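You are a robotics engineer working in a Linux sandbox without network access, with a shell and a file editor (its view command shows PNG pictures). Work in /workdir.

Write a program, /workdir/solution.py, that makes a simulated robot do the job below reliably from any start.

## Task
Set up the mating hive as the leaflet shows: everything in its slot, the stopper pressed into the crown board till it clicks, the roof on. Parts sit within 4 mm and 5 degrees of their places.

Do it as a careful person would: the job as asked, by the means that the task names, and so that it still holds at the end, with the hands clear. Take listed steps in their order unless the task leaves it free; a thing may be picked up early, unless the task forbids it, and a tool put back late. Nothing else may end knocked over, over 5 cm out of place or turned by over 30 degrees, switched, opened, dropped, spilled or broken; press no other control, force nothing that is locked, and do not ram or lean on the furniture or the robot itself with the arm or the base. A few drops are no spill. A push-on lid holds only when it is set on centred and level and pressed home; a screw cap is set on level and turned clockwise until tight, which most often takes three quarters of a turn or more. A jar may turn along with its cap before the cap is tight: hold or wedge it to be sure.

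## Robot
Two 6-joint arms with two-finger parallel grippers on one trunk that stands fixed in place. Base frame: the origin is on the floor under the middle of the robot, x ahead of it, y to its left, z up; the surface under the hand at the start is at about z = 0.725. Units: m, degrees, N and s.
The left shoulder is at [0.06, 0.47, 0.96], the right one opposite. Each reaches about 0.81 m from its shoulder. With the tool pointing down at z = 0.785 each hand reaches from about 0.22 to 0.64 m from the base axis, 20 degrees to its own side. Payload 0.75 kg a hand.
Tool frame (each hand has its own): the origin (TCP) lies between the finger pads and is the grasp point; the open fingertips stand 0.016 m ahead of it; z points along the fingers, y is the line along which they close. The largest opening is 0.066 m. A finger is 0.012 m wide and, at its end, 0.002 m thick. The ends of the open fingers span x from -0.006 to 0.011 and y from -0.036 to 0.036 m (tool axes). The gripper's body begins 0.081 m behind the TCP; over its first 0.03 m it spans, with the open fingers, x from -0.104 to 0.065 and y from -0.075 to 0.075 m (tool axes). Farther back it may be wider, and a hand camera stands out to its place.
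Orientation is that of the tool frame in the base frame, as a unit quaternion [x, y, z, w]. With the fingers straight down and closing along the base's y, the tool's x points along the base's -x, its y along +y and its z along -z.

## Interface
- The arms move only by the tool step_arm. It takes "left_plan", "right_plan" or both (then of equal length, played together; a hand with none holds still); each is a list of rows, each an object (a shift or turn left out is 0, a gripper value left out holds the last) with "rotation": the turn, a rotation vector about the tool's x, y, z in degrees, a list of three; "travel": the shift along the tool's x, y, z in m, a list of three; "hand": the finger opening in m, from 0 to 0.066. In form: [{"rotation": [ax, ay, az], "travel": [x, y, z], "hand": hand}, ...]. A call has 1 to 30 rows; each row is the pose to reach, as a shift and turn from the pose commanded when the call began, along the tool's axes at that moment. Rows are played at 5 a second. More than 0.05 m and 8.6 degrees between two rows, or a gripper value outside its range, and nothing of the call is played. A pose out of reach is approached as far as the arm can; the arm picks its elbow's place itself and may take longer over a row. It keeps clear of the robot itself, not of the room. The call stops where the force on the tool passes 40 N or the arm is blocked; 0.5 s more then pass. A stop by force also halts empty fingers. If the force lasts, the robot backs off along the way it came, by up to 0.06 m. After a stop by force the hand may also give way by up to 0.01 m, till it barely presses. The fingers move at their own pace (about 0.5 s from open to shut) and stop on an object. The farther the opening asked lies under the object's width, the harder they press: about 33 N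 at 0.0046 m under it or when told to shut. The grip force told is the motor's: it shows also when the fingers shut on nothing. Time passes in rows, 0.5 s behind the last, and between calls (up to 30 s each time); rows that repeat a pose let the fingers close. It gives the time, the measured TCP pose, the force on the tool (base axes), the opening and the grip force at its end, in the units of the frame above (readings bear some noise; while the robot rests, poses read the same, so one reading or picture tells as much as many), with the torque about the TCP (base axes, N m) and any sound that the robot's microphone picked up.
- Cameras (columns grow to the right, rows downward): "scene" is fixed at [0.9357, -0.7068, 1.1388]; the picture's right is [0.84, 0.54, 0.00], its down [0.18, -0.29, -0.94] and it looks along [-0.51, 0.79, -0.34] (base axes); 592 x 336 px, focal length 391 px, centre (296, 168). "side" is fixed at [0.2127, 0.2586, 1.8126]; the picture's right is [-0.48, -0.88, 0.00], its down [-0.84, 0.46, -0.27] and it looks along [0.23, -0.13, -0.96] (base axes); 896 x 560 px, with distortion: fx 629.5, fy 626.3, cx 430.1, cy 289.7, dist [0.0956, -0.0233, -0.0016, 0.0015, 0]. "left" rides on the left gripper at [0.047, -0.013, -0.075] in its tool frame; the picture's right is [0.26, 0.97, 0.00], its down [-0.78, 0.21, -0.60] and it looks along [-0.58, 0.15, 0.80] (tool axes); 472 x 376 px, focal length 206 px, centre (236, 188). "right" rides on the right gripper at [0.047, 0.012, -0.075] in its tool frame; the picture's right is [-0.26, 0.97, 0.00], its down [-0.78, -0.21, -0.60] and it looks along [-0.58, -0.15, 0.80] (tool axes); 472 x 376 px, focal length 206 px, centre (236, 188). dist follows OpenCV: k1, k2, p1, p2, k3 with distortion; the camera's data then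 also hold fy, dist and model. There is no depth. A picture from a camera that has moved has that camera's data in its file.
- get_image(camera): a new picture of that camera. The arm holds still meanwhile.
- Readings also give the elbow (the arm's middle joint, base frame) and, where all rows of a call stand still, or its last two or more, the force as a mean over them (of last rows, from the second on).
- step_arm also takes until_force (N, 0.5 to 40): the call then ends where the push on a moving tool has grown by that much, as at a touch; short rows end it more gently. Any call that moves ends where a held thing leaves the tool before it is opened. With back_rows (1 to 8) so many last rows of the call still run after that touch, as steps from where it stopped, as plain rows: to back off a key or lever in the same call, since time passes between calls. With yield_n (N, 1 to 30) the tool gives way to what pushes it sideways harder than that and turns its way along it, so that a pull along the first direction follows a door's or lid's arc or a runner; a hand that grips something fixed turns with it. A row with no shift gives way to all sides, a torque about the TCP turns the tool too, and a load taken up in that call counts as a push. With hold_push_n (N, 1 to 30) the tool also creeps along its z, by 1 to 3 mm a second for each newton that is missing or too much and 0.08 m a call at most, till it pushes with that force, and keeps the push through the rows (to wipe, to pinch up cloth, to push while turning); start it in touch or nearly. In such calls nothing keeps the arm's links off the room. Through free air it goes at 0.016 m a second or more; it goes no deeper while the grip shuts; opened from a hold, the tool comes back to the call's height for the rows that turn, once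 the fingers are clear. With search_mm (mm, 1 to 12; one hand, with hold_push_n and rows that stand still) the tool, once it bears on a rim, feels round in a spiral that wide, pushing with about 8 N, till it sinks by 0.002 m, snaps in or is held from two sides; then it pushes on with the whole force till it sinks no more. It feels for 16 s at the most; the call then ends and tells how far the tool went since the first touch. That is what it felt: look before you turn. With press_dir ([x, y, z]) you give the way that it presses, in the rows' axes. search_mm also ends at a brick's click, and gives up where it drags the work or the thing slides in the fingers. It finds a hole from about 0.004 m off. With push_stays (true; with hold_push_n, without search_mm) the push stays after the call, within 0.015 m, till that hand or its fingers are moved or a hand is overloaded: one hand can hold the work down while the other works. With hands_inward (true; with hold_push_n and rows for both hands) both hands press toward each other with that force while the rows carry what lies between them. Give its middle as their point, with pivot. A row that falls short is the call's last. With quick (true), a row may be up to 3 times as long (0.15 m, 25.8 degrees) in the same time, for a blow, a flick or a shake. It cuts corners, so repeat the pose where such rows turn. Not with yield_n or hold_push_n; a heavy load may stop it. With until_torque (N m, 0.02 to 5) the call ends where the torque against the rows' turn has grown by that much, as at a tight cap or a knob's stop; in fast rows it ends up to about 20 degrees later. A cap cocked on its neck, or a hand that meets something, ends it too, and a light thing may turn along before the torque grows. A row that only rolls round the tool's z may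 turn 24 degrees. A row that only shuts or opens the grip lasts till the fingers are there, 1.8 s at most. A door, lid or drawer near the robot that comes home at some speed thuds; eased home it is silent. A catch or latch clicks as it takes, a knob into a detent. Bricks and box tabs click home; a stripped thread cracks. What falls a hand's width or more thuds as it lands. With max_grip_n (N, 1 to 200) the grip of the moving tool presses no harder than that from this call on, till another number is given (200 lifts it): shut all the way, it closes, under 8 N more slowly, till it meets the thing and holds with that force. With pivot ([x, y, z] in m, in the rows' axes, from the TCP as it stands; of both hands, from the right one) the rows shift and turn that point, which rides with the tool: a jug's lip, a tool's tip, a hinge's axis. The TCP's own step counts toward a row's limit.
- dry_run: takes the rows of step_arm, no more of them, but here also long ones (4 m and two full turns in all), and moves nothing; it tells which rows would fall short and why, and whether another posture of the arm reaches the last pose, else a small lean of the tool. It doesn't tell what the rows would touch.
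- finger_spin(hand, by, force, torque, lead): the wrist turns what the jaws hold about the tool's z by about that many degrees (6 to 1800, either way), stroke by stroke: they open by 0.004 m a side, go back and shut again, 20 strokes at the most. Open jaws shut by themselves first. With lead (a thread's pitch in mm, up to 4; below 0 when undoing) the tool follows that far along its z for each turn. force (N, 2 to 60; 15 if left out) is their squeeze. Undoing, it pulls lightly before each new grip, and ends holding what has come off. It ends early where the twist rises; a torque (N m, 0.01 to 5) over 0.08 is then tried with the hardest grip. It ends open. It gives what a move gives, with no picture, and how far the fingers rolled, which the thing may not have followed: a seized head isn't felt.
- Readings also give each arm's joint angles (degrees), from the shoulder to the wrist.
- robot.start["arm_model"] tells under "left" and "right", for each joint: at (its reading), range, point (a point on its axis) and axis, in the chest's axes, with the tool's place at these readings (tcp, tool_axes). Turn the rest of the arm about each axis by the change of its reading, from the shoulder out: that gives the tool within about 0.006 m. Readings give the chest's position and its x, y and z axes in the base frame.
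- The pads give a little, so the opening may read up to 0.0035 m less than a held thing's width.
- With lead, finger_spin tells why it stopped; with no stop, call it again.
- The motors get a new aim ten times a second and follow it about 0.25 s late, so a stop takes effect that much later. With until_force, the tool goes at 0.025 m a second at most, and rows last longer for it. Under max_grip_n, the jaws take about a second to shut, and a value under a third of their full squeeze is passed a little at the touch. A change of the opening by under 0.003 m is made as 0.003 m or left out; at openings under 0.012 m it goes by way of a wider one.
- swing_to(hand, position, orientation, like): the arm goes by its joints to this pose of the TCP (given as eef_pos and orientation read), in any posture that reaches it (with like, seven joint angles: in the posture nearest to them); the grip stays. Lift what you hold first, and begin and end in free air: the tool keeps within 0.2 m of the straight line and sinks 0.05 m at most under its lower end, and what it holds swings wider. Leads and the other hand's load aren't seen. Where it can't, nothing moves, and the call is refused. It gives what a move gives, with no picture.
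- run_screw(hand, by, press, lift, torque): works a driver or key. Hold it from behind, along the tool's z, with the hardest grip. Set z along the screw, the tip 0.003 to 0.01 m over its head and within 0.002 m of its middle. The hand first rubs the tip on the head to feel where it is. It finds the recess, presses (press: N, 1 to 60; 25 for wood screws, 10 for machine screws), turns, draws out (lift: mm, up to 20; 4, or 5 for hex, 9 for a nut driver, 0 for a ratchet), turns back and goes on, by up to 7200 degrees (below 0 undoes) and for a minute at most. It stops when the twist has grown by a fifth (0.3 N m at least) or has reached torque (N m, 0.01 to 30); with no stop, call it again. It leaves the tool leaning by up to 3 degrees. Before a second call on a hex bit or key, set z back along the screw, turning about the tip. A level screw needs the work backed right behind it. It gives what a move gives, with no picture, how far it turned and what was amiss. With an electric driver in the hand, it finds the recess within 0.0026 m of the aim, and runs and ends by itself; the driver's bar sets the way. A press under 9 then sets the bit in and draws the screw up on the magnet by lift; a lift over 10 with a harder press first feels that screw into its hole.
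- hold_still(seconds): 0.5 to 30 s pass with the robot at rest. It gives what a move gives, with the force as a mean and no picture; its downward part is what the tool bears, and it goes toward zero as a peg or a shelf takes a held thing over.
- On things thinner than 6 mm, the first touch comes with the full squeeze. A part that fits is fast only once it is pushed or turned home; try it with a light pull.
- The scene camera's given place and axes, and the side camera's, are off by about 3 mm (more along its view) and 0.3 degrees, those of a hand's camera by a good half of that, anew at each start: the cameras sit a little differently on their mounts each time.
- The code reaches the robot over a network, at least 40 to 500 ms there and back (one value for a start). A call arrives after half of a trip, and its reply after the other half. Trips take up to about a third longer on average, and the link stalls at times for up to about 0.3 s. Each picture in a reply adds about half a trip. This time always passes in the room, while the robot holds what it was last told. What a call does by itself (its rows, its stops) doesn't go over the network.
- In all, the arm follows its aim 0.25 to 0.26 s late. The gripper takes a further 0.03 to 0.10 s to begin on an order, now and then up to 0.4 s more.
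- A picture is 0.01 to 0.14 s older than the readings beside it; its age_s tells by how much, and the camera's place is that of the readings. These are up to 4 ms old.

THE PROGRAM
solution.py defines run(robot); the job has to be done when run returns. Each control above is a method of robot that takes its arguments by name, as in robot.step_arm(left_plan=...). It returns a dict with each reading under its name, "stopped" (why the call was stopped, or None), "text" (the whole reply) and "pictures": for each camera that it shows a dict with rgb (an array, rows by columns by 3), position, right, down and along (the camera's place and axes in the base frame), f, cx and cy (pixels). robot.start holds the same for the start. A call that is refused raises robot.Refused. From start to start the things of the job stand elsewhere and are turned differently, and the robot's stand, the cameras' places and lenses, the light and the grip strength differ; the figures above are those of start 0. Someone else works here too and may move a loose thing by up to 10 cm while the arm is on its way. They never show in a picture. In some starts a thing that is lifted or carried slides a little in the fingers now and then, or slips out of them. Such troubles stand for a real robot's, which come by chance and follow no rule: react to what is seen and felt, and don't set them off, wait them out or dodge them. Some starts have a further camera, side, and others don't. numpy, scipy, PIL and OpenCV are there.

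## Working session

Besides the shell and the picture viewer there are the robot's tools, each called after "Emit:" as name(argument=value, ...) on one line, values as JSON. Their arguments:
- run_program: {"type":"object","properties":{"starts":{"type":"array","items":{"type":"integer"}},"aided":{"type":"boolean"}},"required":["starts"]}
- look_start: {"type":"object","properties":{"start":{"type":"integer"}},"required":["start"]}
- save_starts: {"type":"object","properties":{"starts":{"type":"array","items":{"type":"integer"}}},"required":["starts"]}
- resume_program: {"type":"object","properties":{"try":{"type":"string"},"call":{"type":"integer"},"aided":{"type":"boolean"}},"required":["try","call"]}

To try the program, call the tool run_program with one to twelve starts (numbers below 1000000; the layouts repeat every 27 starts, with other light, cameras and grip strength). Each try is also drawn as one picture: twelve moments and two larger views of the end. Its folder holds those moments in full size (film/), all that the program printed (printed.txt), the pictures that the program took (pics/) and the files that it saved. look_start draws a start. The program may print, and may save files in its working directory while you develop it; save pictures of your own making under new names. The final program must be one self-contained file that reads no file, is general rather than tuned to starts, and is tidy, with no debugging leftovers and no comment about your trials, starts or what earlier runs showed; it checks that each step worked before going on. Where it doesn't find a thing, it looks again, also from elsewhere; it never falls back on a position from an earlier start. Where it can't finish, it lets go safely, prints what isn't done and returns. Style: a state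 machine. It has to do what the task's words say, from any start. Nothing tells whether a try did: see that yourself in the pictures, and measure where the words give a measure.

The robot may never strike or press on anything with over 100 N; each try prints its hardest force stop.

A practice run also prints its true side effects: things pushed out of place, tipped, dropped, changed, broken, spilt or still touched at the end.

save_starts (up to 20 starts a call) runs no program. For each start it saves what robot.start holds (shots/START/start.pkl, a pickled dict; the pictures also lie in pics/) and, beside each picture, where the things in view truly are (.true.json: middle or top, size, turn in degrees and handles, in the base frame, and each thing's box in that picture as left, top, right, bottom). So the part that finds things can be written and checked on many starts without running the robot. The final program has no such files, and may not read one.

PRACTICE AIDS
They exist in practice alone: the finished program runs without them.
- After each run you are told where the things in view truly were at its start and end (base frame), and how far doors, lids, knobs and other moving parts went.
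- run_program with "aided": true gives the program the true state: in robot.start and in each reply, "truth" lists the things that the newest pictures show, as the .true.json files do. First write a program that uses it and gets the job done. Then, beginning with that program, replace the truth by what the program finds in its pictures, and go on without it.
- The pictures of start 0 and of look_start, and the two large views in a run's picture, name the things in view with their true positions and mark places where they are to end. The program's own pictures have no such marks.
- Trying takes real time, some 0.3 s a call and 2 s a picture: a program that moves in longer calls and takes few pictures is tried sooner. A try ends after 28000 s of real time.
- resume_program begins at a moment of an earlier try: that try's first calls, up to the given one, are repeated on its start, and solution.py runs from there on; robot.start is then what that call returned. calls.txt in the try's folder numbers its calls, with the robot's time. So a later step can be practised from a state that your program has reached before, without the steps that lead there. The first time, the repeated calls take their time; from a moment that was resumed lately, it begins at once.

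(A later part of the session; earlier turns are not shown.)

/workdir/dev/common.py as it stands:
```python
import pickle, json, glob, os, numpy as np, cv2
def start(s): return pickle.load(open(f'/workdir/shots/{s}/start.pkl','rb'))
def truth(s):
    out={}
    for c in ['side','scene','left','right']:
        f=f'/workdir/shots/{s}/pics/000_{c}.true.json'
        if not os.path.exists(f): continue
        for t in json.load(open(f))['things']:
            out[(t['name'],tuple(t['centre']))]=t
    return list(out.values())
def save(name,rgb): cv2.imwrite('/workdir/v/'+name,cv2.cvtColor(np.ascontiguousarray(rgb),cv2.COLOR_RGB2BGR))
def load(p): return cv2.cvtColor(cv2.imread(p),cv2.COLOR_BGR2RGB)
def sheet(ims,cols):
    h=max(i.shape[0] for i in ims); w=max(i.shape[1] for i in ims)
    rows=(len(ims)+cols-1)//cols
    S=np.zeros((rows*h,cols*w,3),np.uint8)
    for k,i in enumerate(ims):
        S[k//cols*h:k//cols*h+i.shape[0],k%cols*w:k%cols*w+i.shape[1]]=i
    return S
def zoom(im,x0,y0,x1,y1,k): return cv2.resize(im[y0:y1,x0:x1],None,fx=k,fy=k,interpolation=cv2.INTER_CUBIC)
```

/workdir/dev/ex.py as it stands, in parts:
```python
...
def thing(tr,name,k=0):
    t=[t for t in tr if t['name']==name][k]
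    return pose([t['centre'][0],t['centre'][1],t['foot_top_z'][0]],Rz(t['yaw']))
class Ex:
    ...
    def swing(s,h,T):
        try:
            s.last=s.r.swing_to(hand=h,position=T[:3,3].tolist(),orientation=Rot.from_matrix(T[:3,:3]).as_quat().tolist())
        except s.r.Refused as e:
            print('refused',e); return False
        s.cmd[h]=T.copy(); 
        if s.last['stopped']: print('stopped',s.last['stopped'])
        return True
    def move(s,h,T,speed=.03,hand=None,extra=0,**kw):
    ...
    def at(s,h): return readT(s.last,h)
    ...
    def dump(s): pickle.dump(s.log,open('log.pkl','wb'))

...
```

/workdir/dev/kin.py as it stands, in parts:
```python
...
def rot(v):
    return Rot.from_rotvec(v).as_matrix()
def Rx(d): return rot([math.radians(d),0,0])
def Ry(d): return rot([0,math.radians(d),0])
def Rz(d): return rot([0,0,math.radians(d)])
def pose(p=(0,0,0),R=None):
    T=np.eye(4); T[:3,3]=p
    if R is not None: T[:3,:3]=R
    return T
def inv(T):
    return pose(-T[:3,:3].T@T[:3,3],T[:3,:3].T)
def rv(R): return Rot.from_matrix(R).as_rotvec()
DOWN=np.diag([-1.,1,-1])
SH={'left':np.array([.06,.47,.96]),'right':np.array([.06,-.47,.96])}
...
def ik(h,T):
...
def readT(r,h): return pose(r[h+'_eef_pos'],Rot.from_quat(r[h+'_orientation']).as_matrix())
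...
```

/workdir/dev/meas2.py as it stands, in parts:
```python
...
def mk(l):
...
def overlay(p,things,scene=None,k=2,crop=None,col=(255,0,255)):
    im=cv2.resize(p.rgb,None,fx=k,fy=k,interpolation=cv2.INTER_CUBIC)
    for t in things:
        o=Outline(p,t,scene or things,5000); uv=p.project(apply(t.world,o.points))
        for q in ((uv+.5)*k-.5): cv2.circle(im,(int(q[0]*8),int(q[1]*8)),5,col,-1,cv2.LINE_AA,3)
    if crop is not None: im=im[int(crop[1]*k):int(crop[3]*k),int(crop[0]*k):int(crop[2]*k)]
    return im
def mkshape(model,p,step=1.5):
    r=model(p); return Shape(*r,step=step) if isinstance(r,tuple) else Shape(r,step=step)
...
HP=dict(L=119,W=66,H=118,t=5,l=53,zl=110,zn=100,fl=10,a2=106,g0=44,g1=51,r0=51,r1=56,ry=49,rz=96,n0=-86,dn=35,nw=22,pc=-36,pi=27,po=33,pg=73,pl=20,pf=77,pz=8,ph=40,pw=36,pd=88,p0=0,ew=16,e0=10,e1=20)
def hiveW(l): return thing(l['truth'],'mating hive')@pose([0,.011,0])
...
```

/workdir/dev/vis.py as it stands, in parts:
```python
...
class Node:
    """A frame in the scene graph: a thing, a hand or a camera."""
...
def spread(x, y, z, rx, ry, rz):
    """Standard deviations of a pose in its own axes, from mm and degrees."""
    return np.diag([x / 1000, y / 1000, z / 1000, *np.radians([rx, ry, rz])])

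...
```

```bash
cd /workdir/dev; cat > j1.py <<'EOF'
from meas2 import *
HP.update(W=66,H=118,t=6,l=52,zl=112,zn=102,fl=12,a2=105,g0=43,g1=49,r0=49,r1=54,ry=47,rz=100,n0=-85,dn=35,nw=20,pc=-40,pi=26,po=32,pg=71.4,pl=19,pf=75.3,pz=12,ph=44,pw=36,pd=88,p0=4,ew=16,e0=14,e1=25.5)
import sys
L=pickle.load(open(sys.argv[1],'rb')); S=mkshape(hive,HP,2.5); n=Node('x',hiveW(L[0]),S); out=[]
E=np.eye(4)
for l in L:
    h=l['cam']; p=mk(l); p.node.T=p.T0@E
    f=Fit([p],[n],[n],{p.node:spread(5,5,5,2,2,3)},2); E=inv(p.T0)@p.node.T
    qc=ik(h,l['cmd'][h])[0]; qr=ik(h,readT(l['read'],h))[0]; qp=ik(h,p.T0)[0]; qt=ik(h,p.node.T)[0]
    if not out: q0=qc
    print('%-8s'%l['tag'],'%.2f'%f.share[n],'r-c',qr-qc,'pic-r',qp-qr,'t-pic',qt-qp)
    out.append((qc,qr,qp,qt,p.node.T,p.T0))
pickle.dump(out,open('j1.pkl','wb'))
save('a.png',overlay(p,[n]))
EOF
python j1.py ../runs/008_start19/log.pkl
```

```text
0 0.20   0.48 r-c [-0.06  1.88 -0.63 -0.08  0.71  0.22] pic-r [0. 0. 0. 0. 0. 0.] t-pic [-0.39 -0.04 -0.31  0.2   1.25  2.54]
0 0.40   0.49 r-c [-0.22  1.79 -0.13 -0.01  0.15 -0.06] pic-r [-0.  0.  0. -0.  0. -0.] t-pic [-0.43  0.01 -0.4   0.26  1.33  2.54]
0 0.70   0.47 r-c [-0.05  1.78  0.28 -0.08 -0.11 -0.  ] pic-r [ 0.  0.  0. -0. -0. -0.] t-pic [-0.43  0.01 -0.42  0.23  1.37  2.48]
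0 1.00   0.49 r-c [-0.09  1.71  0.33 -0.07 -0.09  0.09] pic-r [ 0.  0.  0.  0. -0.  0.] t-pic [-0.41  0.02 -0.4   0.18  1.3   2.58]
0 1.50   0.49 r-c [-0.22  1.78  0.45  0.01 -0.06  0.14] pic-r [ 0.  0. -0.  0.  0.  0.] t-pic [-0.4  -0.09 -0.26  0.2   1.2   2.48]
0 2.00   0.47 r-c [-0.    1.68  0.58 -0.09 -0.06  0.13] pic-r [ 0. -0. -0.  0.  0.  0.] t-pic [-0.41 -0.12 -0.21  0.16  1.23  2.54]
0 1.80   0.43 r-c [ 0.23  1.7   0.32 -0.19  0.23  0.17] pic-r [ 0.  0.  0. -0.  0. -0.] t-pic [-0.46 -0.12 -0.17  0.29  1.14  2.44]
0 1.60   0.47 r-c [ 0.22  1.59  0.49 -0.13  0.02  0.03] pic-r [ 0.  0.  0.  0.  0. -0.] t-pic [-0.42 -0.05 -0.35  0.2   1.31  2.49]
0 1.30   0.47 r-c [ 0.05  1.59  0.37 -0.03  0.11 -0.04] pic-r [ 0.  0.  0.  0. -0. -0.] t-pic [-0.41 -0.06 -0.29  0.18  1.27  2.52]
0 1.00   0.48 r-c [ 0.13  1.6   0.27 -0.04  0.2  -0.17] pic-r [ 0.  0.  0. -0.  0. -0.] t-pic [-0.41 -0.04 -0.34  0.19  1.27  2.52]
0 0.50   0.50 r-c [ 0.03  1.61  0.16 -0.08  0.19 -0.12] pic-r [ 0.  0.  0.  0. -0.  0.] t-pic [-0.39 -0.13 -0.12  0.17  1.15  2.48]
0 0.00   0.47 r-c [ 0.09  1.54  0.33 -0.01 -0.06 -0.09] pic-r [ 0.  0.  0.  0.  0. -0.] t-pic [-0.42 -0.01 -0.41  0.23  1.33  2.45]
0 -1.00  0.52 r-c [ 0.08  1.44  0.62 -0.17 -0.32 -0.  ] pic-r [0. 0. 0. 0. 0. 0.] t-pic [-0.44  0.15 -0.68  0.32  1.51  2.41]
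0 -2.00  0.53 r-c [ 0.2   1.47  0.27 -0.2   0.36 -0.08] pic-r [ 0. -0.  0.  0. -0. -0.] t-pic [-0.42  0.1  -0.61  0.26  1.41  2.54]
0 -1.00  0.50 r-c [-0.1   1.38  0.46  0.04 -0.18 -0.04] pic-r [ 0. -0.  0.  0. -0.  0.] t-pic [-0.4   0.17 -0.66  0.13  1.52  2.55]
0 0.00   0.48 r-c [ 0.1   1.44  0.22 -0.08  0.29  0.19] pic-r [ 0. -0.  0.  0. -0.  0.] t-pic [-0.41 -0.01 -0.33  0.32  1.02  2.46]
1 0.20   0.50 r-c [ 0.09  1.29  0.22 -0.05 -0.01  0.16] pic-r [0. 0. 0. 0. 0. 0.] t-pic [-0.39 -0.07 -0.26  0.2   1.23  2.51]
1 0.40   0.50 r-c [ 0.1   1.05  0.69 -0.01 -0.33  0.17] pic-r [ 0.  0.  0. -0.  0.  0.] t-pic [-0.39 -0.01 -0.37  0.15  1.3   2.49]
1 0.70   0.50 r-c [ 0.11  0.64  0.71 -0.08 -0.1   0.19] pic-r [-0.  0.  0. -0. -0.  0.] t-pic [-0.42  0.12 -0.67  0.22  1.57  2.45]
1 1.00   0.49 r-c [ 0.12  0.43  0.52 -0.16 -0.2   0.14] pic-r [-0. -0.  0.  0.  0.  0.] t-pic [-0.44  0.09 -0.53  0.3   1.47  2.49]
1 1.50   0.49 r-c [ 0.11  0.02  0.78 -0.08 -0.34  0.19] pic-r [ 0.  0. -0. -0.  0.  0.] t-pic [-0.42  0.17 -0.7   0.21  1.58  2.45]
1 2.00   0.51 r-c [ 0.1   0.25  0.68 -0.05 -0.14  0.11] pic-r [ 0.  0. -0. -0.  0.  0.] t-pic [-0.42  0.09 -0.56  0.18  1.45  2.52]
1 1.80   0.51 r-c [ 0.13  0.68  0.32 -0.16  0.39  0.15] pic-r [ 0.  0.  0.  0.  0. -0.] t-pic [-0.44  0.03 -0.44  0.27  1.29  2.51]
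1 1.60   0.50 r-c [0.06 0.96 0.19 0.09 0.11 0.13] pic-r [ 0.  0.  0. -0.  0.  0.] t-pic [-0.4  -0.06 -0.29  0.18  1.25  2.46]
1 1.30   0.50 r-c [ 0.07  1.26  0.21 -0.02  0.13  0.14] pic-r [ 0. -0. -0.  0.  0.  0.] t-pic [-0.42 -0.01 -0.38  0.24  1.31  2.46]
1 1.00   0.49 r-c [ 0.04  1.52  0.09 -0.06  0.18  0.05] pic-r [ 0.  0.  0. -0.  0.  0.] t-pic [-0.41  0.04 -0.48  0.18  1.39  2.52]
1 0.50   0.49 r-c [ 0.06  1.93  0.23 -0.02  0.24  0.06] pic-r [-0.  0.  0. -0. -0.  0.] t-pic [-0.43  0.08 -0.56  0.27  1.42  2.5 ]
1 0.00   0.50 r-c [ 0.08  1.93  0.62 -0.01 -0.38  0.15] pic-r [-0.  0.  0.  0.  0. -0.] t-pic [-0.43  0.1  -0.57  0.27  1.49  2.45]
1 -1.00  0.50 r-c [ 0.04  2.59  0.3  -0.12  0.32  0.13] pic-r [ 0.  0.  0.  0.  0. -0.] t-pic [-0.4   0.01 -0.44  0.25  1.3   2.47]
1 -2.00  0.52 r-c [ 0.04  2.2   0.29 -0.08  0.02  0.12] pic-r [ 0.  0.  0. -0.  0. -0.] t-pic [-0.43  0.04 -0.52  0.25  1.41  2.44]
1 -1.00  0.52 r-c [ 0.06  1.07  0.55 -0.22 -0.18  0.16] pic-r [ 0. -0.  0.  0.  0.  0.] t-pic [-0.47  0.14 -0.7   0.35  1.55  2.37]
1 0.00   0.52 r-c [ 0.02  0.43  0.46 -0.08 -0.02  0.02] pic-r [ 0.  0.  0. -0.  0.  0.] t-pic [-0.4   0.14 -0.66  0.19  1.52  2.54]
2 0.20   0.52 r-c [ 0.02  0.52  0.16 -0.08 -0.01  0.01] pic-r [-0.  0. -0.  0.  0. -0.] t-pic [-0.39  0.05 -0.48  0.18  1.36  2.56]
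2 0.40   0.52 r-c [ 0.04  0.54  0.13 -0.12  0.04  0.13] pic-r [-0.  0.  0.  0. -0. -0.] t-pic [-0.38 -0.02 -0.33  0.16  1.25  2.5 ]
2 0.70   0.50 r-c [ 0.04  0.52  0.25 -0.12  0.02  0.12] pic-r [ 0.  0.  0.  0.  0. -0.] t-pic [-0.38  0.07 -0.51  0.17  1.36  2.47]
2 1.00   0.52 r-c [ 0.07  0.52  0.19 -0.19 -0.08  0.  ] pic-r [0. 0. 0. 0. 0. 0.] t-pic [-0.42  0.11 -0.56  0.25  1.46  2.57]
2 1.50   0.50 r-c [ 0.08  0.52  0.8  -0.2  -0.46  0.17] pic-r [ 0.  0.  0. -0.  0.  0.] t-pic [-0.45  0.12 -0.62  0.27  1.53  2.4 ]
2 2.00   0.51 r-c [ 0.08  0.62  0.23 -0.16 -0.03  0.09] pic-r [ 0.  0.  0. -0. -0.  0.] t-pic [-0.45  0.02 -0.42  0.25  1.35  2.44]
2 1.80   0.51 r-c [ 0.08  0.59  0.54 -0.16 -0.11  0.1 ] pic-r [ 0.  0. -0.  0.  0.  0.] t-pic [-0.44  0.07 -0.5   0.23  1.43  2.48]
2 1.60   0.51 r-c [ 0.07  0.59  0.76 -0.02 -0.04  0.07] pic-r [ 0.  0. -0.  0.  0. -0.] t-pic [-0.44  0.12 -0.63  0.27  1.48  2.47]
2 1.30   0.52 r-c [ 0.11  0.68  0.47 -0.09  0.23  0.12] pic-r [ 0.  0.  0.  0. -0.  0.] t-pic [-0.43 -0.   -0.41  0.26  1.3   2.5 ]
2 1.00   0.51 r-c [ 0.05  0.69  0.62 -0.05  0.12  0.13] pic-r [-0.  0.  0.  0.  0. -0.] t-pic [-0.45  0.07 -0.55  0.28  1.44  2.4 ]
2 0.50   0.51 r-c [ 0.06  0.67  0.61 -0.19 -0.15  0.15] pic-r [ 0.  0.  0.  0. -0. -0.] t-pic [-0.39  0.05 -0.53  0.2   1.43  2.47]
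2 0.00   0.51 r-c [ 0.06  0.8   0.46 -0.01  0.19  0.14] pic-r [-0.  0.  0.  0.  0. -0.] t-pic [-0.42  0.   -0.44  0.24  1.31  2.44]
2 -1.00  0.51 r-c [ 0.04  0.72  0.57 -0.11  0.11  0.03] pic-r [ 0. -0. -0. -0.  0.  0.] t-pic [-0.39 -0.03 -0.32  0.18  1.26  2.54]
2 -2.00  0.52 r-c [ 0.05  0.69  1.21 -0.07 -0.13  0.13] pic-r [-0.  0. -0.  0.  0.  0.] t-pic [-0.42  0.1  -0.57  0.27  1.43  2.42]
2 -1.00  0.52 r-c [ 0.04  0.73  0.38 -0.04 -0.22  0.12] pic-r [ 0.  0.  0.  0. -0.  0.] t-pic [-0.41  0.11 -0.59  0.2   1.5   2.42]
2 0.00   0.49 r-c [ 0.1   0.74  0.31 -0.19 -0.15  0.1 ] pic-r [ 0.  0.  0. -0.  0.  0.] t-pic [-0.48  0.05 -0.48  0.37  1.42  2.43]
3 0.50   0.50 r-c [ 0.08  0.82  0.22 -0.4   0.    0.14] pic-r [ 0.  0.  0.  0.  0. -0.] t-pic [-0.47  0.03 -0.47  0.33  1.36  2.37]
3 1.00   0.49 r-c [ 0.09  0.69  0.81 -0.13 -0.33  0.09] pic-r [ 0. -0. -0.  0.  0.  0.] t-pic [-0.45  0.06 -0.47  0.33  1.4   2.49]
3 1.75   0.49 r-c [ 0.07  0.75  0.55 -0.09  0.09  0.01] pic-r [ 0.  0.  0.  0. -0.  0.] t-pic [-0.44  0.06 -0.52  0.25  1.42  2.54]
3 2.50   0.50 r-c [ 0.07  0.76  0.57 -0.18 -0.16  0.11] pic-r [-0.  0.  0. -0.  0.  0.] t-pic [-0.44 -0.01 -0.39  0.28  1.33  2.44]
3 3.75   0.49 r-c [ 0.02  0.84  0.44 -0.09 -0.06  0.04] pic-r [ 0.  0.  0.  0.  0. -0.] t-pic [-0.41 -0.03 -0.37  0.16  1.41  2.46]
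3 5.00   0.48 r-c [ 0.06  0.72  0.5  -0.21  0.12  0.09] pic-r [ 0.  0. -0.  0.  0.  0.] t-pic [-0.45  0.09 -0.58  0.23  1.5   2.41]
3 4.50   0.48 r-c [ 0.04  0.8   0.43  0.22 -0.11  0.07] pic-r [-0.  0.  0.  0. -0. -0.] t-pic [-0.42  0.01 -0.42  0.22  1.43  2.46]
3 4.00   0.49 r-c [0.05 0.77 0.36 0.17 0.16 0.04] pic-r [ 0.  0. -0.  0.  0.  0.] t-pic [-0.43  0.14 -0.43  0.22  1.22  2.49]
3 3.25   0.49 r-c [ 0.04  0.72  0.75  0.24 -0.43  0.05] pic-r [ 0. -0. -0.  0.  0.  0.] t-pic [-0.43  0.13 -0.61  0.21  1.56  2.47]
3 2.50   0.49 r-c [ 0.09  0.84  0.47 -0.04 -0.07  0.12] pic-r [ 0.  0.  0.  0.  0. -0.] t-pic [-0.47 -0.05 -0.31  0.29  1.27  2.42]
3 1.25   0.48 r-c [ 0.04  0.75  0.71  0.2  -0.37 -0.01] pic-r [0. 0. 0. 0. 0. 0.] t-pic [-0.41  0.11 -0.61  0.24  1.5   2.57]
3 0.00   0.51 r-c [ 0.04  0.78  0.6   0.25 -0.25  0.  ] pic-r [ 0.  0.  0. -0.  0.  0.] t-pic [-0.43  0.08 -0.56  0.2   1.61  2.54]
3 -2.50  0.52 r-c [ 0.01  0.82  0.48  0.02 -0.01  0.13] pic-r [ 0. -0.  0.  0. -0.  0.] t-pic [-0.39  0.09 -0.55  0.18  1.42  2.53]
3 -5.00  0.52 r-c [ 0.01  0.78  0.55  0.44 -0.11 -0.02] pic-r [-0. -0.  0.  0. -0. -0.] t-pic [-0.36  0.11 -0.57  0.15  1.41  2.47]
3 -2.50  0.51 r-c [ 0.04  0.76  0.65 -0.35 -0.12 -0.13] pic-r [ 0.  0.  0.  0.  0. -0.] t-pic [-0.44  0.17 -0.72  0.3   1.5   2.54]
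3 0.00   0.52 r-c [ 0.01  0.93  0.3  -0.26  0.18  0.11] pic-r [ 0.  0. -0. -0.  0.  0.] t-pic [-0.41 -0.02 -0.35  0.21  1.28  2.51]
4 0.30   0.52 r-c [ 0.02  0.77  0.59 -0.05 -0.32  0.09] pic-r [0. 0. 0. 0. 0. 0.] t-pic [-0.41  0.16 -0.68  0.2   1.51  2.55]
4 0.60   0.51 r-c [ 0.04  0.84  0.71 -0.08 -0.56  0.12] pic-r [ 0. -0.  0.  0. -0. -0.] t-pic [-0.41  0.07 -0.52  0.2   1.42  2.55]
4 1.05   0.50 r-c [ 0.05  0.89  0.63 -0.12  0.    0.14] pic-r [ 0. -0.  0.  0. -0.  0.] t-pic [-0.41 -0.   -0.38  0.23  1.25  2.55]
4 1.50   0.50 r-c [ 0.07  0.91  0.58 -0.12 -0.06  0.25] pic-r [ 0. -0.  0.  0. -0.  0.] t-pic [-0.44  0.01 -0.44  0.22  1.37  2.42]
4 2.25   0.51 r-c [ 0.04  0.91  0.55 -0.13 -0.04  0.21] pic-r [ 0. -0.  0.  0.  0.  0.] t-pic [-0.43  0.05 -0.53  0.25  1.51  2.42]
4 3.00   0.51 r-c [ 0.04  0.86  0.58 -0.13 -0.78  0.21] pic-r [ 0. -0.  0.  0. -0.  0.] t-pic [-0.42  0.08 -0.52  0.21  1.47  2.43]
4 2.70   0.49 r-c [ 0.06  0.89  0.56 -0.17 -0.24  0.24] pic-r [ 0.  0.  0.  0. -0.  0.] t-pic [-0.45  0.11 -0.62  0.25  1.52  2.41]
4 2.40   0.50 r-c [0.02 0.88 0.6  0.09 0.08 0.18] pic-r [ 0. -0.  0.  0. -0.  0.] t-pic [-0.39  0.09 -0.59  0.16  1.48  2.47]
4 1.95   0.51 r-c [ 0.03  0.98  0.41 -0.06  0.18  0.19] pic-r [ 0.  0.  0. -0.  0.  0.] t-pic [-0.38 -0.08 -0.27  0.17  1.2   2.5 ]
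4 1.50   0.50 r-c [0.02 0.98 0.23 0.06 0.04 0.18] pic-r [0. 0. 0. 0. 0. 0.] t-pic [-0.41 -0.01 -0.39  0.24  1.34  2.44]
4 0.75   0.50 r-c [ 0.02  0.86  0.52  0.06 -0.1   0.09] pic-r [ 0.  0.  0. -0.  0.  0.] t-pic [-0.39  0.11 -0.62  0.1   1.5   2.56]
4 0.00   0.51 r-c [ 0.06  0.92  0.46  0.06 -0.07  0.13] pic-r [-0.  0.  0.  0.  0. -0.] t-pic [-0.44  0.01 -0.44  0.24  1.36  2.52]
4 -1.50  0.52 r-c [ 0.03  1.02  0.22 -0.08  0.77  0.11] pic-r [ 0.  0.  0. -0.  0.  0.] t-pic [-0.4  -0.05 -0.29  0.23  1.26  2.52]
4 -3.00  0.51 r-c [ 0.02  0.94  0.38  0.05 -0.02  0.09] pic-r [ 0.  0.  0. -0.  0. -0.] t-pic [-0.36 -0.06 -0.28  0.16  1.24  2.55]
4 -1.50  0.51 r-c [ 0.04  1.05  0.18  0.04 -0.35  0.11] pic-r [ 0.  0.  0.  0. -0. -0.] t-pic [-0.42 -0.11 -0.18  0.23  1.18  2.5 ]
4 0.00   0.52 r-c [ 0.05  0.91  0.46 -0.04 -0.39  0.13] pic-r [-0.  0.  0.  0.  0. -0.] t-pic [-0.44  0.08 -0.54  0.29  1.44  2.5 ]
5 0.60   0.51 r-c [ 0.06  0.91  0.46 -0.08 -0.14 -0.05] pic-r [ 0.  0.  0. -0.  0. -0.] t-pic [-0.43  0.06 -0.49  0.3   1.38  2.44]
5 1.20   0.50 r-c [ 0.02  0.92  0.43 -0.03 -0.01 -0.05] pic-r [ 0. -0.  0. -0. -0. -0.] t-pic [-0.38  0.06 -0.5   0.18  1.36  2.5 ]
5 2.10   0.52 r-c [ 0.01  0.92  0.48 -0.06 -0.16 -0.13] pic-r [ 0. -0.  0. -0. -0.  0.] t-pic [-0.39  0.08 -0.51  0.18  1.39  2.54]
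5 3.00   0.53 r-c [ 0.07  0.79  0.74 -0.12 -0.16 -0.14] pic-r [ 0.  0. -0.  0.  0.  0.] t-pic [-0.44  0.17 -0.71  0.24  1.57  2.47]
5 4.50   0.51 r-c [ 0.03  0.77  0.81  0.07 -0.38 -0.49] pic-r [ 0.  0.  0. -0.  0. -0.] t-pic [-0.39  0.24 -0.86  0.21  1.71  2.57]
5 6.00   0.50 r-c [ 0.04  0.96  0.5  -0.02 -0.22 -0.15] pic-r [ 0.  0.  0. -0.  0.  0.] t-pic [-0.39  0.03 -0.47  0.22  1.36  2.55]
5 5.40   0.53 r-c [ 0.09  0.84  0.4  -0.09  0.14  0.18] pic-r [ 0. -0.  0. -0.  0.  0.] t-pic [-0.48  0.25 -0.84  0.35  1.62  2.46]
5 4.80   0.53 r-c [ 0.06  0.99  0.21 -0.17 -0.03  0.51] pic-r [-0.  0.  0.  0.  0. -0.] t-pic [-0.42  0.08 -0.51  0.3   1.45  2.53]
5 3.90   0.52 r-c [0.01 1.05 0.13 0.11 0.12 0.02] pic-r [-0.  0.  0.  0. -0. -0.] t-pic [-0.4  -0.02 -0.33  0.22  1.23  2.53]
5 3.00   0.52 r-c [ 0.05  1.02  0.06 -0.05  0.16  0.15] pic-r [ 0.  0.  0. -0.  0. -0.] t-pic [-0.39  0.01 -0.4   0.2   1.33  2.51]
5 1.50   0.53 r-c [ 0.04  0.95  0.23 -0.06  0.06  0.34] pic-r [ 0. -0.  0.  0. -0.  0.] t-pic [-0.4   0.06 -0.49  0.2   1.44  2.52]
5 0.00   0.47 r-c [ 0.06  1.05  0.64 -0.01 -0.24  0.13] pic-r [0. 0. 0. 0. 0. 0.] t-pic [-0.42 -0.06 -0.31  0.26  1.23  2.54]
5 -3.00  0.51 r-c [ 0.05  1.05  0.63 -0.05 -0.23  0.03] pic-r [-0.  0.  0. -0.  0. -0.] t-pic [-0.41 -0.06 -0.31  0.19  1.24  2.57]
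5 -6.00  0.50 r-c [ 0.06  0.9   0.9  -0.01 -0.49  0.03] pic-r [-0.  0.  0.  0.  0. -0.] t-pic [-0.41  0.09 -0.57  0.23  1.49  2.55]
5 -3.00  0.50 r-c [ 0.08  0.93  0.84 -0.08 -0.43 -0.  ] pic-r [ 0.  0.  0. -0.  0.  0.] t-pic [-0.45  0.05 -0.51  0.29  1.43  2.44]
5 0.00   0.51 r-c [ 0.05  0.94  0.81 -0.05 -0.4  -0.12] pic-r [ 0.  0.  0. -0.  0. -0.] t-pic [-0.41  0.06 -0.52  0.22  1.44  2.51]
```

```bash
cd /workdir; cat > solution.py <<'EOF'
import sys; sys.path.insert(0,'/workdir/dev')
from ex import *
np.set_printoptions(precision=2,suppress=True,linewidth=200)
def run(robot):
    e=Ex(robot); tr=robot.start['truth']; h='right'
    H=thing(tr,'mating hive')@pose([0,.011,0])
    e.swing('left',pose([.25,.55,1.05],DOWN))
    T=H@pose([-.02,-.03,.185],Rz(90)@DOWN)
    e.swing(h,pose([0,0,.06])@T); e.move(h,T,extra=2)
    def st(tag):
        c=e.cmd[h]; print('%-6s'%tag,'%.1f'%e.last['clock'],ik(h,e.at(h))[0]-ik(h,c)[0],(e.at(h)-c)[:3,3]*1000,e.last[h+'_ft_force'])
    st('go')
    for k in range(4): e.last=robot.hold_still(seconds=.5); st('hold')
    for k in range(2): e.last=robot.hold_still(seconds=5); st('hold5')
    for k in range(5): e.last=robot.step_arm(right_plan=[{}]); st('zero')
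    for k in range(2): e.last=robot.step_arm(right_plan=[{}]*10); st('zero10')
    for k in range(8): e.move(h,pose([0,0,-.0005])@e.cmd[h]); st('dn.5')
    for k in range(6): e.move(h,pose([0,0,-.002])@e.cmd[h]); st('dn2')
    for k in range(4): e.move(h,pose([0,0,-.005])@e.cmd[h],speed=.001); st('dn5s')
    for k in range(3): e.last=robot.hold_still(seconds=.5); st('hold')
    for k in range(6): e.move(h,pose([.0005,0,0])@e.cmd[h]); st('x.5')
    for k in range(6): e.move(h,pose([0,.0005,0])@e.cmd[h]); st('y.5')
    print(e.last['text'])
EOF
```

```text
(no output)
```

Emit:
run_program(starts=[19], aided=true)

```text
start 19: the program ran to its end; ended at 72 s after 49 calls; force stops 0; side effects: none; picture: runs/009_start19/film.png
truly, at the start (base frame, m): mating hive middle [0.389, 0.005, 0.784], turned -13.0 degrees; fondant feeder middle [0.337, -0.197, 0.773], turned -84.0 degrees; comb frame middle [0.504, -0.181, 0.781], turned -93.0 degrees; comb frame middle [0.502, -0.225, 0.781], turned -93.0 degrees; comb frame middle [0.5, -0.269, 0.781], turned -93.0 degrees; comb frame middle [0.498, -0.313, 0.781], turned -93.0 degrees; queen excluder middle [0.496, -0.353, 0.786], turned -93.0 degrees; entrance slide middle [0.514, -0.42, 0.73], turned 157.0 degrees; crown board middle [0.464, 0.268, 0.736], turned -92.0 degrees; hive roof middle [0.294, 0.303, 0.758], turned -97.0 degrees; stopper middle [0.327, -0.472, 0.736], turned -54.0 degrees; slide holder middle [0.31, -0.3, 0.741], turned 0.0 degrees; frame holder middle [0.5, -0.265, 0.738], turned -93.0 degrees
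truly, at the end (base frame, m): mating hive middle [0.389, 0.005, 0.784], turned -13.0 degrees; fondant feeder middle [0.337, -0.197, 0.773], turned -84.0 degrees; comb frame middle [0.504, -0.181, 0.781], turned -93.0 degrees; comb frame middle [0.502, -0.225, 0.781], turned -93.0 degrees; comb frame middle [0.5, -0.269, 0.781], turned -93.0 degrees; comb frame middle [0.498, -0.313, 0.781], turned -93.0 degrees; queen excluder middle [0.496, -0.353, 0.786], turned -93.0 degrees; entrance slide middle [0.514, -0.42, 0.73], turned 157.0 degrees; crown board middle [0.464, 0.268, 0.736], turned -92.0 degrees; hive roof middle [0.294, 0.303, 0.758], turned -97.0 degrees; stopper middle [0.327, -0.472, 0.736], turned -54.0 degrees; frame holder middle [0.5, -0.265, 0.738], turned -93.0 degrees; leaflet middle [0.678, 0.074, 0.858], turned -88.0 degrees; slide holder middle [0.31, -0.3, 0.741], turned 0.0 degrees
0.62  0.25] [-1.64 -1.59 -9.  ] [2.1, 2.5, 1.3]
dn5s   49.7 [ 0.12  0.84 -0.13 -0.15  0.3   0.22] [-1.44 -0.99 -7.4 ] [1.5, 3.3, 2.1]
dn5s   51.7 [ 0.12  0.66  0.07 -0.15  0.29  0.22] [-1.74 -1.49 -6.7 ] [0.7, 1.0, 1.7]
dn5s   53.7 [ 0.12  0.64 -0.41 -0.19  0.68  0.22] [-1.24 -0.99 -4.  ] [0.3, 0.0, 2.3]
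dn5s   55.7 [ 0.11  0.53 -0.28 -0.22  0.54  0.22] [-1.04 -1.09 -3.7 ] [0.2, 0.8, 1.7]
hold   57.0 [ 0.1   0.62 -0.36 -0.19  0.65  0.2 ] [-1.14 -1.19 -4.1 ] [0.9, 1.3, 1.2]
hold   58.2 [ 0.1   0.56 -0.19 -0.19  0.53  0.21] [-1.34 -1.39 -4.4 ] [-0.2, -0.4, 0.9]
hold   59.5 [ 0.1   0.56 -0.1  -0.19  0.45  0.2 ] [-1.34 -1.49 -4.8 ] [-0.2, -0.7, 2.0]
x.5    60.5 [ 0.14  0.6  -0.15 -0.15  0.56  0.24] [-1.94 -1.39 -5.  ] [-0.8, -0.5, 0.9]
x.5    61.5 [ 0.21  0.7  -0.12 -0.23  0.58  0.32] [-2.44 -1.49 -6.1 ] [-1.7, -2.8, 0.4]
x.5    62.5 [ 0.24  0.64  0.01 -0.23  0.51  0.35] [-2.84 -1.49 -6.2 ] [-2.6, -2.0, 1.1]
x.5    63.5 [ 0.16  0.65  0.34 -0.08  0.24  0.25] [-2.94 -2.09 -8.  ] [-3.6, -6.2, 0.2]
x.5    64.5 [ 0.19  0.6   0.43 -0.08  0.2   0.28] [-3.24 -2.09 -8.  ] [-3.1, -4.2, -1.6]
x.5    65.5 [ 0.18  0.69  0.39 -0.08  0.16  0.27] [-3.04 -1.99 -8.6 ] [-5.5, -6.9, -0.6]
y.5    66.5 [ 0.12  0.62  0.52 -0.08  0.1   0.21] [-2.74 -2.49 -8.6 ] [-3.5, -6.0, -0.6]
y.5    67.5 [ 0.12  0.6   0.54 -0.16  0.24  0.23] [-2.84 -3.09 -8.5 ] [-4.4, -6.6, 0.0]
y.5    68.5 [ 0.08  0.65  0.35 -0.16  0.38  0.18] [-2.34 -3.09 -8.  ] [-4.1, -6.2, -0.6]
y.5    69.5 [ 0.06  0.46  0.69 -0.19  0.11  0.17] [-2.24 -3.49 -8.  ] [-4.4, -5.1, -0.6]
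y.5    70.5 [ 0.04  0.37  0.87 -0.19  0.03  0.15] [-2.24 -3.89 -8.  ] [-3.8, -4.9, -0.7]
y.5    71.5 [ 0.02  0.57  0.63 -0.19  0.06  0.13] [-1.74 -3.49 -8.8 ] [-4.7, -6.4, -1.1]
clock: 71.5
left_eef_pos: [0.2487, 0.5499, 1.0465]
left_orientation: [0.003, 1.0, -0.003, -0.005]
left_ft_force: [-0.2, -0.5, -0.3]
left_moment: [0.02, -0.05, -0.03]
left_width: 0.066
left_grasp_force: 0.1
left_joint angles: [-23.0, -28.8, 0.0, 119.8, 0.0, 89.7, -23.3]
left_elbow: [-0.0249, 0.434, 1.2521]
right_eef_pos: [0.3665, -0.0095, 0.8652]
right_orientation: [-0.622, 0.783, -0.005, -0.01]
right_ft_force: [-4.7, -6.4, -1.1]
right_moment: [0.1, -0.05, -0.01]
right_width: 0.066
right_grasp_force: 0.1
right_joint angles: [56.4, 47.9, 0.0, 52.2, -0.2, 81.3, -20.4]
right_elbow: [0.2048, -0.2512, 1.1171]
right joints allow a turn about the tool's z of: [190.0, -150.0]
chest position: [-0.0001, -0.0001, 0.9601]
chest axes: [[1.0, 0.0, 0.0], [0.0, 1.0, 0.0], [0.0, 0.0, 1.0]]
```

```bash
cd /workdir; cat runs/009*/printed.txt
```

```text
go     6.3 [ 0.14  1.88 -0.63 -0.08  0.71  0.22] [ -1.94  -0.99 -14.8 ] [3.5, 6.1, 0.6]
hold   7.6 [ 0.14  1.85 -0.58 -0.08  0.68  0.22] [ -1.94  -1.09 -14.8 ] [2.6, 4.8, 0.9]
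hold   8.8 [ 0.13  1.82 -0.53 -0.08  0.66  0.21] [ -1.94  -1.19 -14.8 ] [2.4, 5.0, 0.4]
hold   10.1 [ 0.13  1.82 -0.53 -0.08  0.66  0.21] [ -1.94  -1.19 -14.8 ] [3.3, 4.1, 0.2]
hold   11.4 [ 0.12  1.8  -0.48 -0.08  0.64  0.2 ] [ -1.94  -1.29 -14.8 ] [1.6, 4.4, -0.2]
hold5  17.2 [ 0.12  1.57 -0.02 -0.12  0.3   0.21] [ -2.04  -1.69 -15.  ] [2.6, 3.8, 0.6]
hold5  23.0 [ 0.11  1.56 -0.03 -0.12  0.32  0.19] [ -1.94  -1.79 -14.8 ] [2.5, 2.8, 0.1]
zero   24.0 [ 0.11  1.55 -0.05 -0.12  0.34  0.19] [ -1.94  -1.79 -14.7 ] [0.9, 2.3, 0.3]
zero   25.0 [ 0.11  1.55 -0.05 -0.12  0.34  0.19] [ -1.94  -1.79 -14.7 ] [1.7, 2.0, -0.4]
zero   26.0 [ 0.11  1.55 -0.06 -0.12  0.36  0.19] [ -1.94  -1.79 -14.6 ] [0.4, 1.3, 0.3]
zero   27.0 [ 0.1   1.53 -0.01 -0.12  0.33  0.19] [ -1.94  -1.89 -14.6 ] [1.5, 1.2, 0.4]
zero   28.0 [ 0.09  1.54 -0.06 -0.12  0.37  0.18] [ -1.84  -1.89 -14.5 ] [0.7, 2.2, 0.7]
zero10 30.8 [ 0.11  1.56 -0.16 -0.12  0.44  0.2 ] [ -1.94  -1.69 -14.2 ] [1.2, 1.6, -0.1]
zero10 33.6 [ 0.11  1.56 -0.18 -0.12  0.46  0.2 ] [ -1.94  -1.69 -14.1 ] [1.2, 0.9, -0.3]
dn.5   34.6 [ 0.11  1.56 -0.3  -0.12  0.58  0.19] [ -1.84  -1.69 -13.5 ] [0.9, 1.2, 0.6]
dn.5   35.6 [ 0.16  1.59 -0.4  -0.26  0.59  0.25] [ -1.64  -1.39 -13.2 ] [2.9, 4.9, 0.3]
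dn.5   36.5 [ 0.15  1.56 -0.42 -0.26  0.64  0.25] [ -1.64  -1.49 -12.8 ] [1.2, 2.3, -0.1]
dn.5   37.5 [ 0.13  1.49 -0.37 -0.19  0.51  0.22] [ -1.54  -1.19 -12.4 ] [2.2, 3.7, 1.5]
dn.5   38.5 [ 0.13  1.45 -0.38 -0.19  0.56  0.22] [ -1.54  -1.29 -12.  ] [2.9, 2.8, 0.3]
dn.5   39.5 [ 0.13  1.44 -0.44 -0.19  0.63  0.22] [ -1.54  -1.29 -11.6 ] [2.2, 3.3, 0.8]
dn.5   40.5 [ 0.14  1.43 -0.48 -0.23  0.57  0.23] [ -1.34  -0.99 -11.3 ] [1.7, 3.6, 0.5]
dn.5   41.5 [ 0.14  1.4  -0.49 -0.23  0.61  0.23] [ -1.34  -1.09 -10.9 ] [2.4, 2.8, 0.5]
dn2    42.7 [ 0.1   1.34 -0.23 -0.19  0.52  0.19] [ -1.54  -1.79 -11.7 ] [2.3, 3.8, 0.8]
dn2    43.7 [ 0.13  1.24 -0.39 -0.26  0.56  0.23] [-1.24 -1.29 -9.9 ] [1.3, 3.5, 1.5]
dn2    44.7 [ 0.15  1.17 -0.07 -0.26  0.31  0.25] [ -1.64  -1.49 -10.9 ] [2.8, 4.3, 1.1]
dn2    45.7 [ 0.07  1.26 -0.18 -0.08  0.51  0.16] [ -1.74  -1.89 -11.2 ] [0.0, 1.2, 1.1]
dn2    46.7 [ 0.09  1.24 -0.48 -0.15  0.62  0.19] [-1.24 -1.19 -9.4 ] [2.9, 4.4, 2.2]
dn2    47.7 [ 0.15  1.1  -0.31 -0.26  0.62  0.25] [-1.64 -1.59 -9.  ] [2.1, 2.5, 1.3]
dn5s   49.7 [ 0.12  0.84 -0.13 -0.15  0.3   0.22] [-1.44 -0.99 -7.4 ] [1.5, 3.3, 2.1]
dn5s   51.7 [ 0.12  0.66  0.07 -0.15  0.29  0.22] [-1.74 -1.49 -6.7 ] [0.7, 1.0, 1.7]
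dn5s   53.7 [ 0.12  0.64 -0.41 -0.19  0.68  0.22] [-1.24 -0.99 -4.  ] [0.3, 0.0, 2.3]
dn5s   55.7 [ 0.11  0.53 -0.28 -0.22  0.54  0.22] [-1.04 -1.09 -3.7 ] [0.2, 0.8, 1.7]
hold   57.0 [ 0.1   0.62 -0.36 -0.19  0.65  0.2 ] [-1.14 -1.19 -4.1 ] [0.9, 1.3, 1.2]
hold   58.2 [ 0.1   0.56 -0.19 -0.19  0.53  0.21] [-1.34 -1.39 -4.4 ] [-0.2, -0.4, 0.9]
hold   59.5 [ 0.1   0.56 -0.1  -0.19  0.45  0.2 ] [-1.34 -1.49 -4.8 ] [-0.2, -0.7, 2.0]
x.5    60.5 [ 0.14  0.6  -0.15 -0.15  0.56  0.24] [-1.94 -1.39 -5.  ] [-0.8, -0.5, 0.9]
x.5    61.5 [ 0.21  0.7  -0.12 -0.23  0.58  0.32] [-2.44 -1.49 -6.1 ] [-1.7, -2.8, 0.4]
x.5    62.5 [ 0.24  0.64  0.01 -0.23  0.51  0.35] [-2.84 -1.49 -6.2 ] [-2.6, -2.0, 1.1]
x.5    63.5 [ 0.16  0.65  0.34 -0.08  0.24  0.25] [-2.94 -2.09 -8.  ] [-3.6, -6.2, 0.2]
x.5    64.5 [ 0.19  0.6   0.43 -0.08  0.2   0.28] [-3.24 -2.09 -8.  ] [-3.1, -4.2, -1.6]
x.5    65.5 [ 0.18  0.69  0.39 -0.08  0.16  0.27] [-3.04 -1.99 -8.6 ] [-5.5, -6.9, -0.6]
y.5    66.5 [ 0.12  0.62  0.52 -0.08  0.1   0.21] [-2.74 -2.49 -8.6 ] [-3.5, -6.0, -0.6]
y.5    67.5 [ 0.12  0.6   0.54 -0.16  0.24  0.23] [-2.84 -3.09 -8.5 ] [-4.4, -6.6, 0.0]
y.5    68.5 [ 0.08  0.65  0.35 -0.16  0.38  0.18] [-2.34 -3.09 -8.  ] [-4.1, -6.2, -0.6]
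y.5    69.5 [ 0.06  0.46  0.69 -0.19  0.11  0.17] [-2.24 -3.49 -8.  ] [-4.4, -5.1, -0.6]
y.5    70.5 [ 0.04  0.37  0.87 -0.19  0.03  0.15] [-2.24 -3.89 -8.  ] [-3.8, -4.9, -0.7]
y.5    71.5 [ 0.02  0.57  0.63 -0.19  0.06  0.13] [-1.74 -3.49 -8.8 ] [-4.7, -6.4, -1.1]
clock: 71.5
left_eef_pos: [0.2487, 0.5499, 1.0465]
left_orientation: [0.003, 1.0, -0.003, -0.005]
left_ft_force: [-0.2, -0.5, -0.3]
left_moment: [0.02, -0.05, -0.03]
left_width: 0.066
left_grasp_force: 0.1
left_joint angles: [-23.0, -28.8, 0.0, 119.8, 0.0, 89.7, -23.3]
left_elbow: [-0.0249, 0.434, 1.2521]
right_eef_pos: [0.3665, -0.0095, 0.8652]
right_orientation: [-0.622, 0.783, -0.005, -0.01]
right_ft_force: [-4.7, -6.4, -1.1]
right_moment: [0.1, -0.05, -0.01]
right_width: 0.066
right_grasp_force: 0.1
right_joint angles: [56.4, 47.9, 0.0, 52.2, -0.2, 81.3, -20.4]
right_elbow: [0.2048, -0.2512, 1.1171]
right joints allow a turn about the tool's z of: [190.0, -150.0]
chest position: [-0.0001, -0.0001, 0.9601]
chest axes: [[1.0, 0.0, 0.0], [0.0, 1.0, 0.0], [0.0, 0.0, 1.0]]
```

```bash
cd /workdir; python -c "
import sys; sys.path.insert(0,'dev')
from common import *
import numpy as np
print(np.ptp([start(s)['chest position'] for s in range(40)],axis=0))
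s=start(0); print(s.keys()); print(s['arm_model']['right'])
print([start(s)['right_joint angles'] for s in range(5)])
"
cat > solution.py <<'EOF'
import sys; sys.path.insert(0,'/workdir/dev')
from ex import *
def run(robot):
    e=Ex(robot); rng=np.random.default_rng(int(robot.start['right_eef_pos'][0]*1e4)); log=[]
    H=('left','right')
    def rec(tag): log.append((tag,{h:e.cmd[h].copy() for h in H},{k:v for k,v in e.last.items() if k not in('pictures','truth','text')}))
    def both(G,n,extra):
        P={}
        for h in H:
            D=inv(e.cmd[h])@G[h]; v=np.degrees(rv(D[:3,:3]))
            P[h+'_plan']=[{'travel':(D[:3,3]*min(i,n)/n).tolist(),'rotation':(v*min(i,n)/n).tolist()} for i in range(1,n+1+extra)]
            e.cmd[h]=G[h]
        e.last=robot.step_arm(**P)
    for k in range(14):
        C={}
        for h in H:
            s=1 if h=='left' else -1
            while True:
                a=rng.uniform(-45,10)*s; r=rng.uniform(.27,.58); p=SH[h]+Rz(a)@[r,0,0]; p[2]=rng.uniform(.89,1.0)
                T=pose(p,Rz(a+rng.uniform(-30,30))@Ry(rng.uniform(-30,15))@Rx(rng.uniform(-20,20))@Rz(rng.uniform(-80,80))@DOWN)
                q=ik(h,T)
                if q and q[0][2]>30 and abs(p[1])>.17 and p[0]<.5: break
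            C[h]=T; e.swing(h,T)
        rec('swing')
        for i in range(12):
            sc=rng.choice([.003,.012,.025])
            G={h:pose(rng.uniform(-1,1,3)*sc)@C[h]@pose(R=rot(rng.uniform(-1,1,3)*sc*2)) for h in H}
            both(G,4,1); rec('move')
    pickle.dump(log,open('log.pkl','wb'))
EOF
```

```text
[0.0002 0.0005 0.0005]
dict_keys(['stopped', 'text', 'clock', 'left_eef_pos', 'left_orientation', 'left_ft_force', 'left_moment', 'left_width', 'left_grasp_force', 'left_joint angles', 'left_elbow', 'right_eef_pos', 'right_orientation', 'right_ft_force', 'right_moment', 'right_width', 'right_grasp_force', 'right_joint angles', 'right_elbow', 'chest position', 'chest axes', 'pictures', 'arm_model'])
{'at': [52.74, 20.53, 0.0, 64.12, 0.02, 96.33, 52.44], 'range': [[-175.0, 175.0], [-104.0, 70.0], [0.0, 0.0], [2.0, 178.0], [-175.0, 175.0], [-105.0, 126.0], [-175.0, 175.0]], 'point': [[0.06, -0.47, -0.0481], [0.06, -0.47, 0.0], [0.06, -0.47, 0.0], [0.1575, -0.3419, 0.2601], [0.278, -0.1834, 0.2787], [0.3383, -0.1041, 0.288], [0.3372, -0.1055, 0.1833]], 'axis': [[0.0, 0.0, 1.0], [-0.7959, 0.6054, 0.0], [0.0, 0.0, 0.0], [-0.7959, 0.6054, 0.0], [0.6028, 0.7924, 0.0932], [-0.7959, 0.6054, 0.0004], [-0.0107, -0.0134, -0.9999]], 'slides': [False, False, False, False, False, False, False], 'tcp': [0.3363, -0.1068, 0.0883], 'tool_axes': [[-0.9999, -0.0044, 0.0099], [-0.0045, 0.9999, -0.0134], [-0.0099, -0.0134, -0.9999]]}
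[[52.7, 20.5, 0.0, 64.1, 0.0, 96.3, 52.4], [39.0, 0.4, 0.0, 87.1, 0.0, 93.5, 38.8], [60.5, 16.1, 0.0, 65.4, 0.0, 99.4, 60.2], [40.9, 8.3, 0.0, 89.2, 0.0, 83.4, 40.6], [33.9, 6.9, 0.0, 80.8, 0.1, 93.2, 33.7]]
```

Emit:
run_program(starts=[19,9], aided=true)

```text
start 19: the program ran to its end; ended at 355 s after 196 calls; force stops 0; side effects: none; picture: runs/010_start19/film.png
truly, at the start (base frame, m): mating hive middle [0.389, 0.005, 0.784], turned -13.0 degrees; fondant feeder middle [0.337, -0.197, 0.773], turned -84.0 degrees; comb frame middle [0.504, -0.181, 0.781], turned -93.0 degrees; comb frame middle [0.502, -0.225, 0.781], turned -93.0 degrees; comb frame middle [0.5, -0.269, 0.781], turned -93.0 degrees; comb frame middle [0.498, -0.313, 0.781], turned -93.0 degrees; queen excluder middle [0.496, -0.353, 0.786], turned -93.0 degrees; entrance slide middle [0.514, -0.42, 0.73], turned 157.0 degrees; crown board middle [0.464, 0.268, 0.736], turned -92.0 degrees; hive roof middle [0.294, 0.303, 0.758], turned -97.0 degrees; stopper middle [0.327, -0.472, 0.736], turned -54.0 degrees; slide holder middle [0.31, -0.3, 0.741], turned 0.0 degrees; frame holder middle [0.5, -0.265, 0.738], turned -93.0 degrees
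truly, at the end (base frame, m): mating hive middle [0.389, 0.005, 0.784], turned -13.0 degrees; fondant feeder middle [0.337, -0.197, 0.773], turned -84.0 degrees; comb frame middle [0.504, -0.181, 0.781], turned -93.0 degrees; comb frame middle [0.502, -0.225, 0.781], turned -93.0 degrees; comb frame middle [0.5, -0.269, 0.781], turned -93.0 degrees; comb frame middle [0.498, -0.313, 0.781], turned -93.0 degrees; queen excluder middle [0.496, -0.353, 0.786], turned -93.0 degrees; entrance slide middle [0.514, -0.42, 0.73], turned 157.0 degrees; crown board middle [0.464, 0.268, 0.736], turned -92.0 degrees; hive roof middle [0.294, 0.303, 0.758], turned -97.0 degrees; stopper middle [0.327, -0.472, 0.736], turned -54.0 degrees; frame holder middle [0.5, -0.265, 0.738], turned -93.0 degrees; slide holder middle [0.31, -0.3, 0.741], turned 0.0 degrees; leaflet middle [0.678, 0.074, 0.858], turned -88.0 degrees

start 9: the program ran to its end; ended at 315 s after 196 calls; force stops 0; side effects: none; picture: runs/010_start9/film.png
truly, at the start (base frame, m): mating hive middle [0.47, 0.098, 0.784], turned -89.0 degrees; fondant feeder middle [0.382, -0.081, 0.773], turned 68.0 degrees; comb frame middle [0.555, -0.129, 0.781], turned -87.0 degrees; comb frame middle [0.557, -0.173, 0.781], turned -87.0 degrees; comb frame middle [0.559, -0.216, 0.781], turned -87.0 degrees; comb frame middle [0.561, -0.26, 0.781], turned -87.0 degrees; queen excluder middle [0.562, -0.3, 0.786], turned -87.0 degrees; entrance slide middle [0.35, 0.061, 0.73], turned 42.0 degrees; crown board middle [0.561, 0.456, 0.736], turned 89.0 degrees; hive roof middle [0.354, 0.393, 0.758], turned -88.0 degrees; stopper middle [0.309, -0.317, 0.736], turned -58.0 degrees
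truly, at the end (base frame, m): mating hive middle [0.47, 0.098, 0.784], turned -89.0 degrees; fondant feeder middle [0.382, -0.081, 0.773], turned 68.0 degrees; comb frame middle [0.555, -0.129, 0.781], turned -87.0 degrees; comb frame middle [0.557, -0.173, 0.781], turned -87.0 degrees; comb frame middle [0.559, -0.216, 0.781], turned -87.0 degrees; comb frame middle [0.561, -0.26, 0.781], turned -87.0 degrees; queen excluder middle [0.562, -0.3, 0.786], turned -87.0 degrees; entrance slide middle [0.35, 0.061, 0.73], turned 42.0 degrees; crown board middle [0.561, 0.456, 0.736], turned 89.0 degrees; hive roof middle [0.354, 0.393, 0.758], turned -88.0 degrees; stopper middle [0.309, -0.317, 0.736], turned -58.0 degrees; slide holder middle [0.36, -0.2, 0.741], turned 0.0 degrees; frame holder middle [0.558, -0.212, 0.738], turned -87.0 degrees; water pot middle [0.851, 0.649, 0.79], turned 60.0 degrees
```

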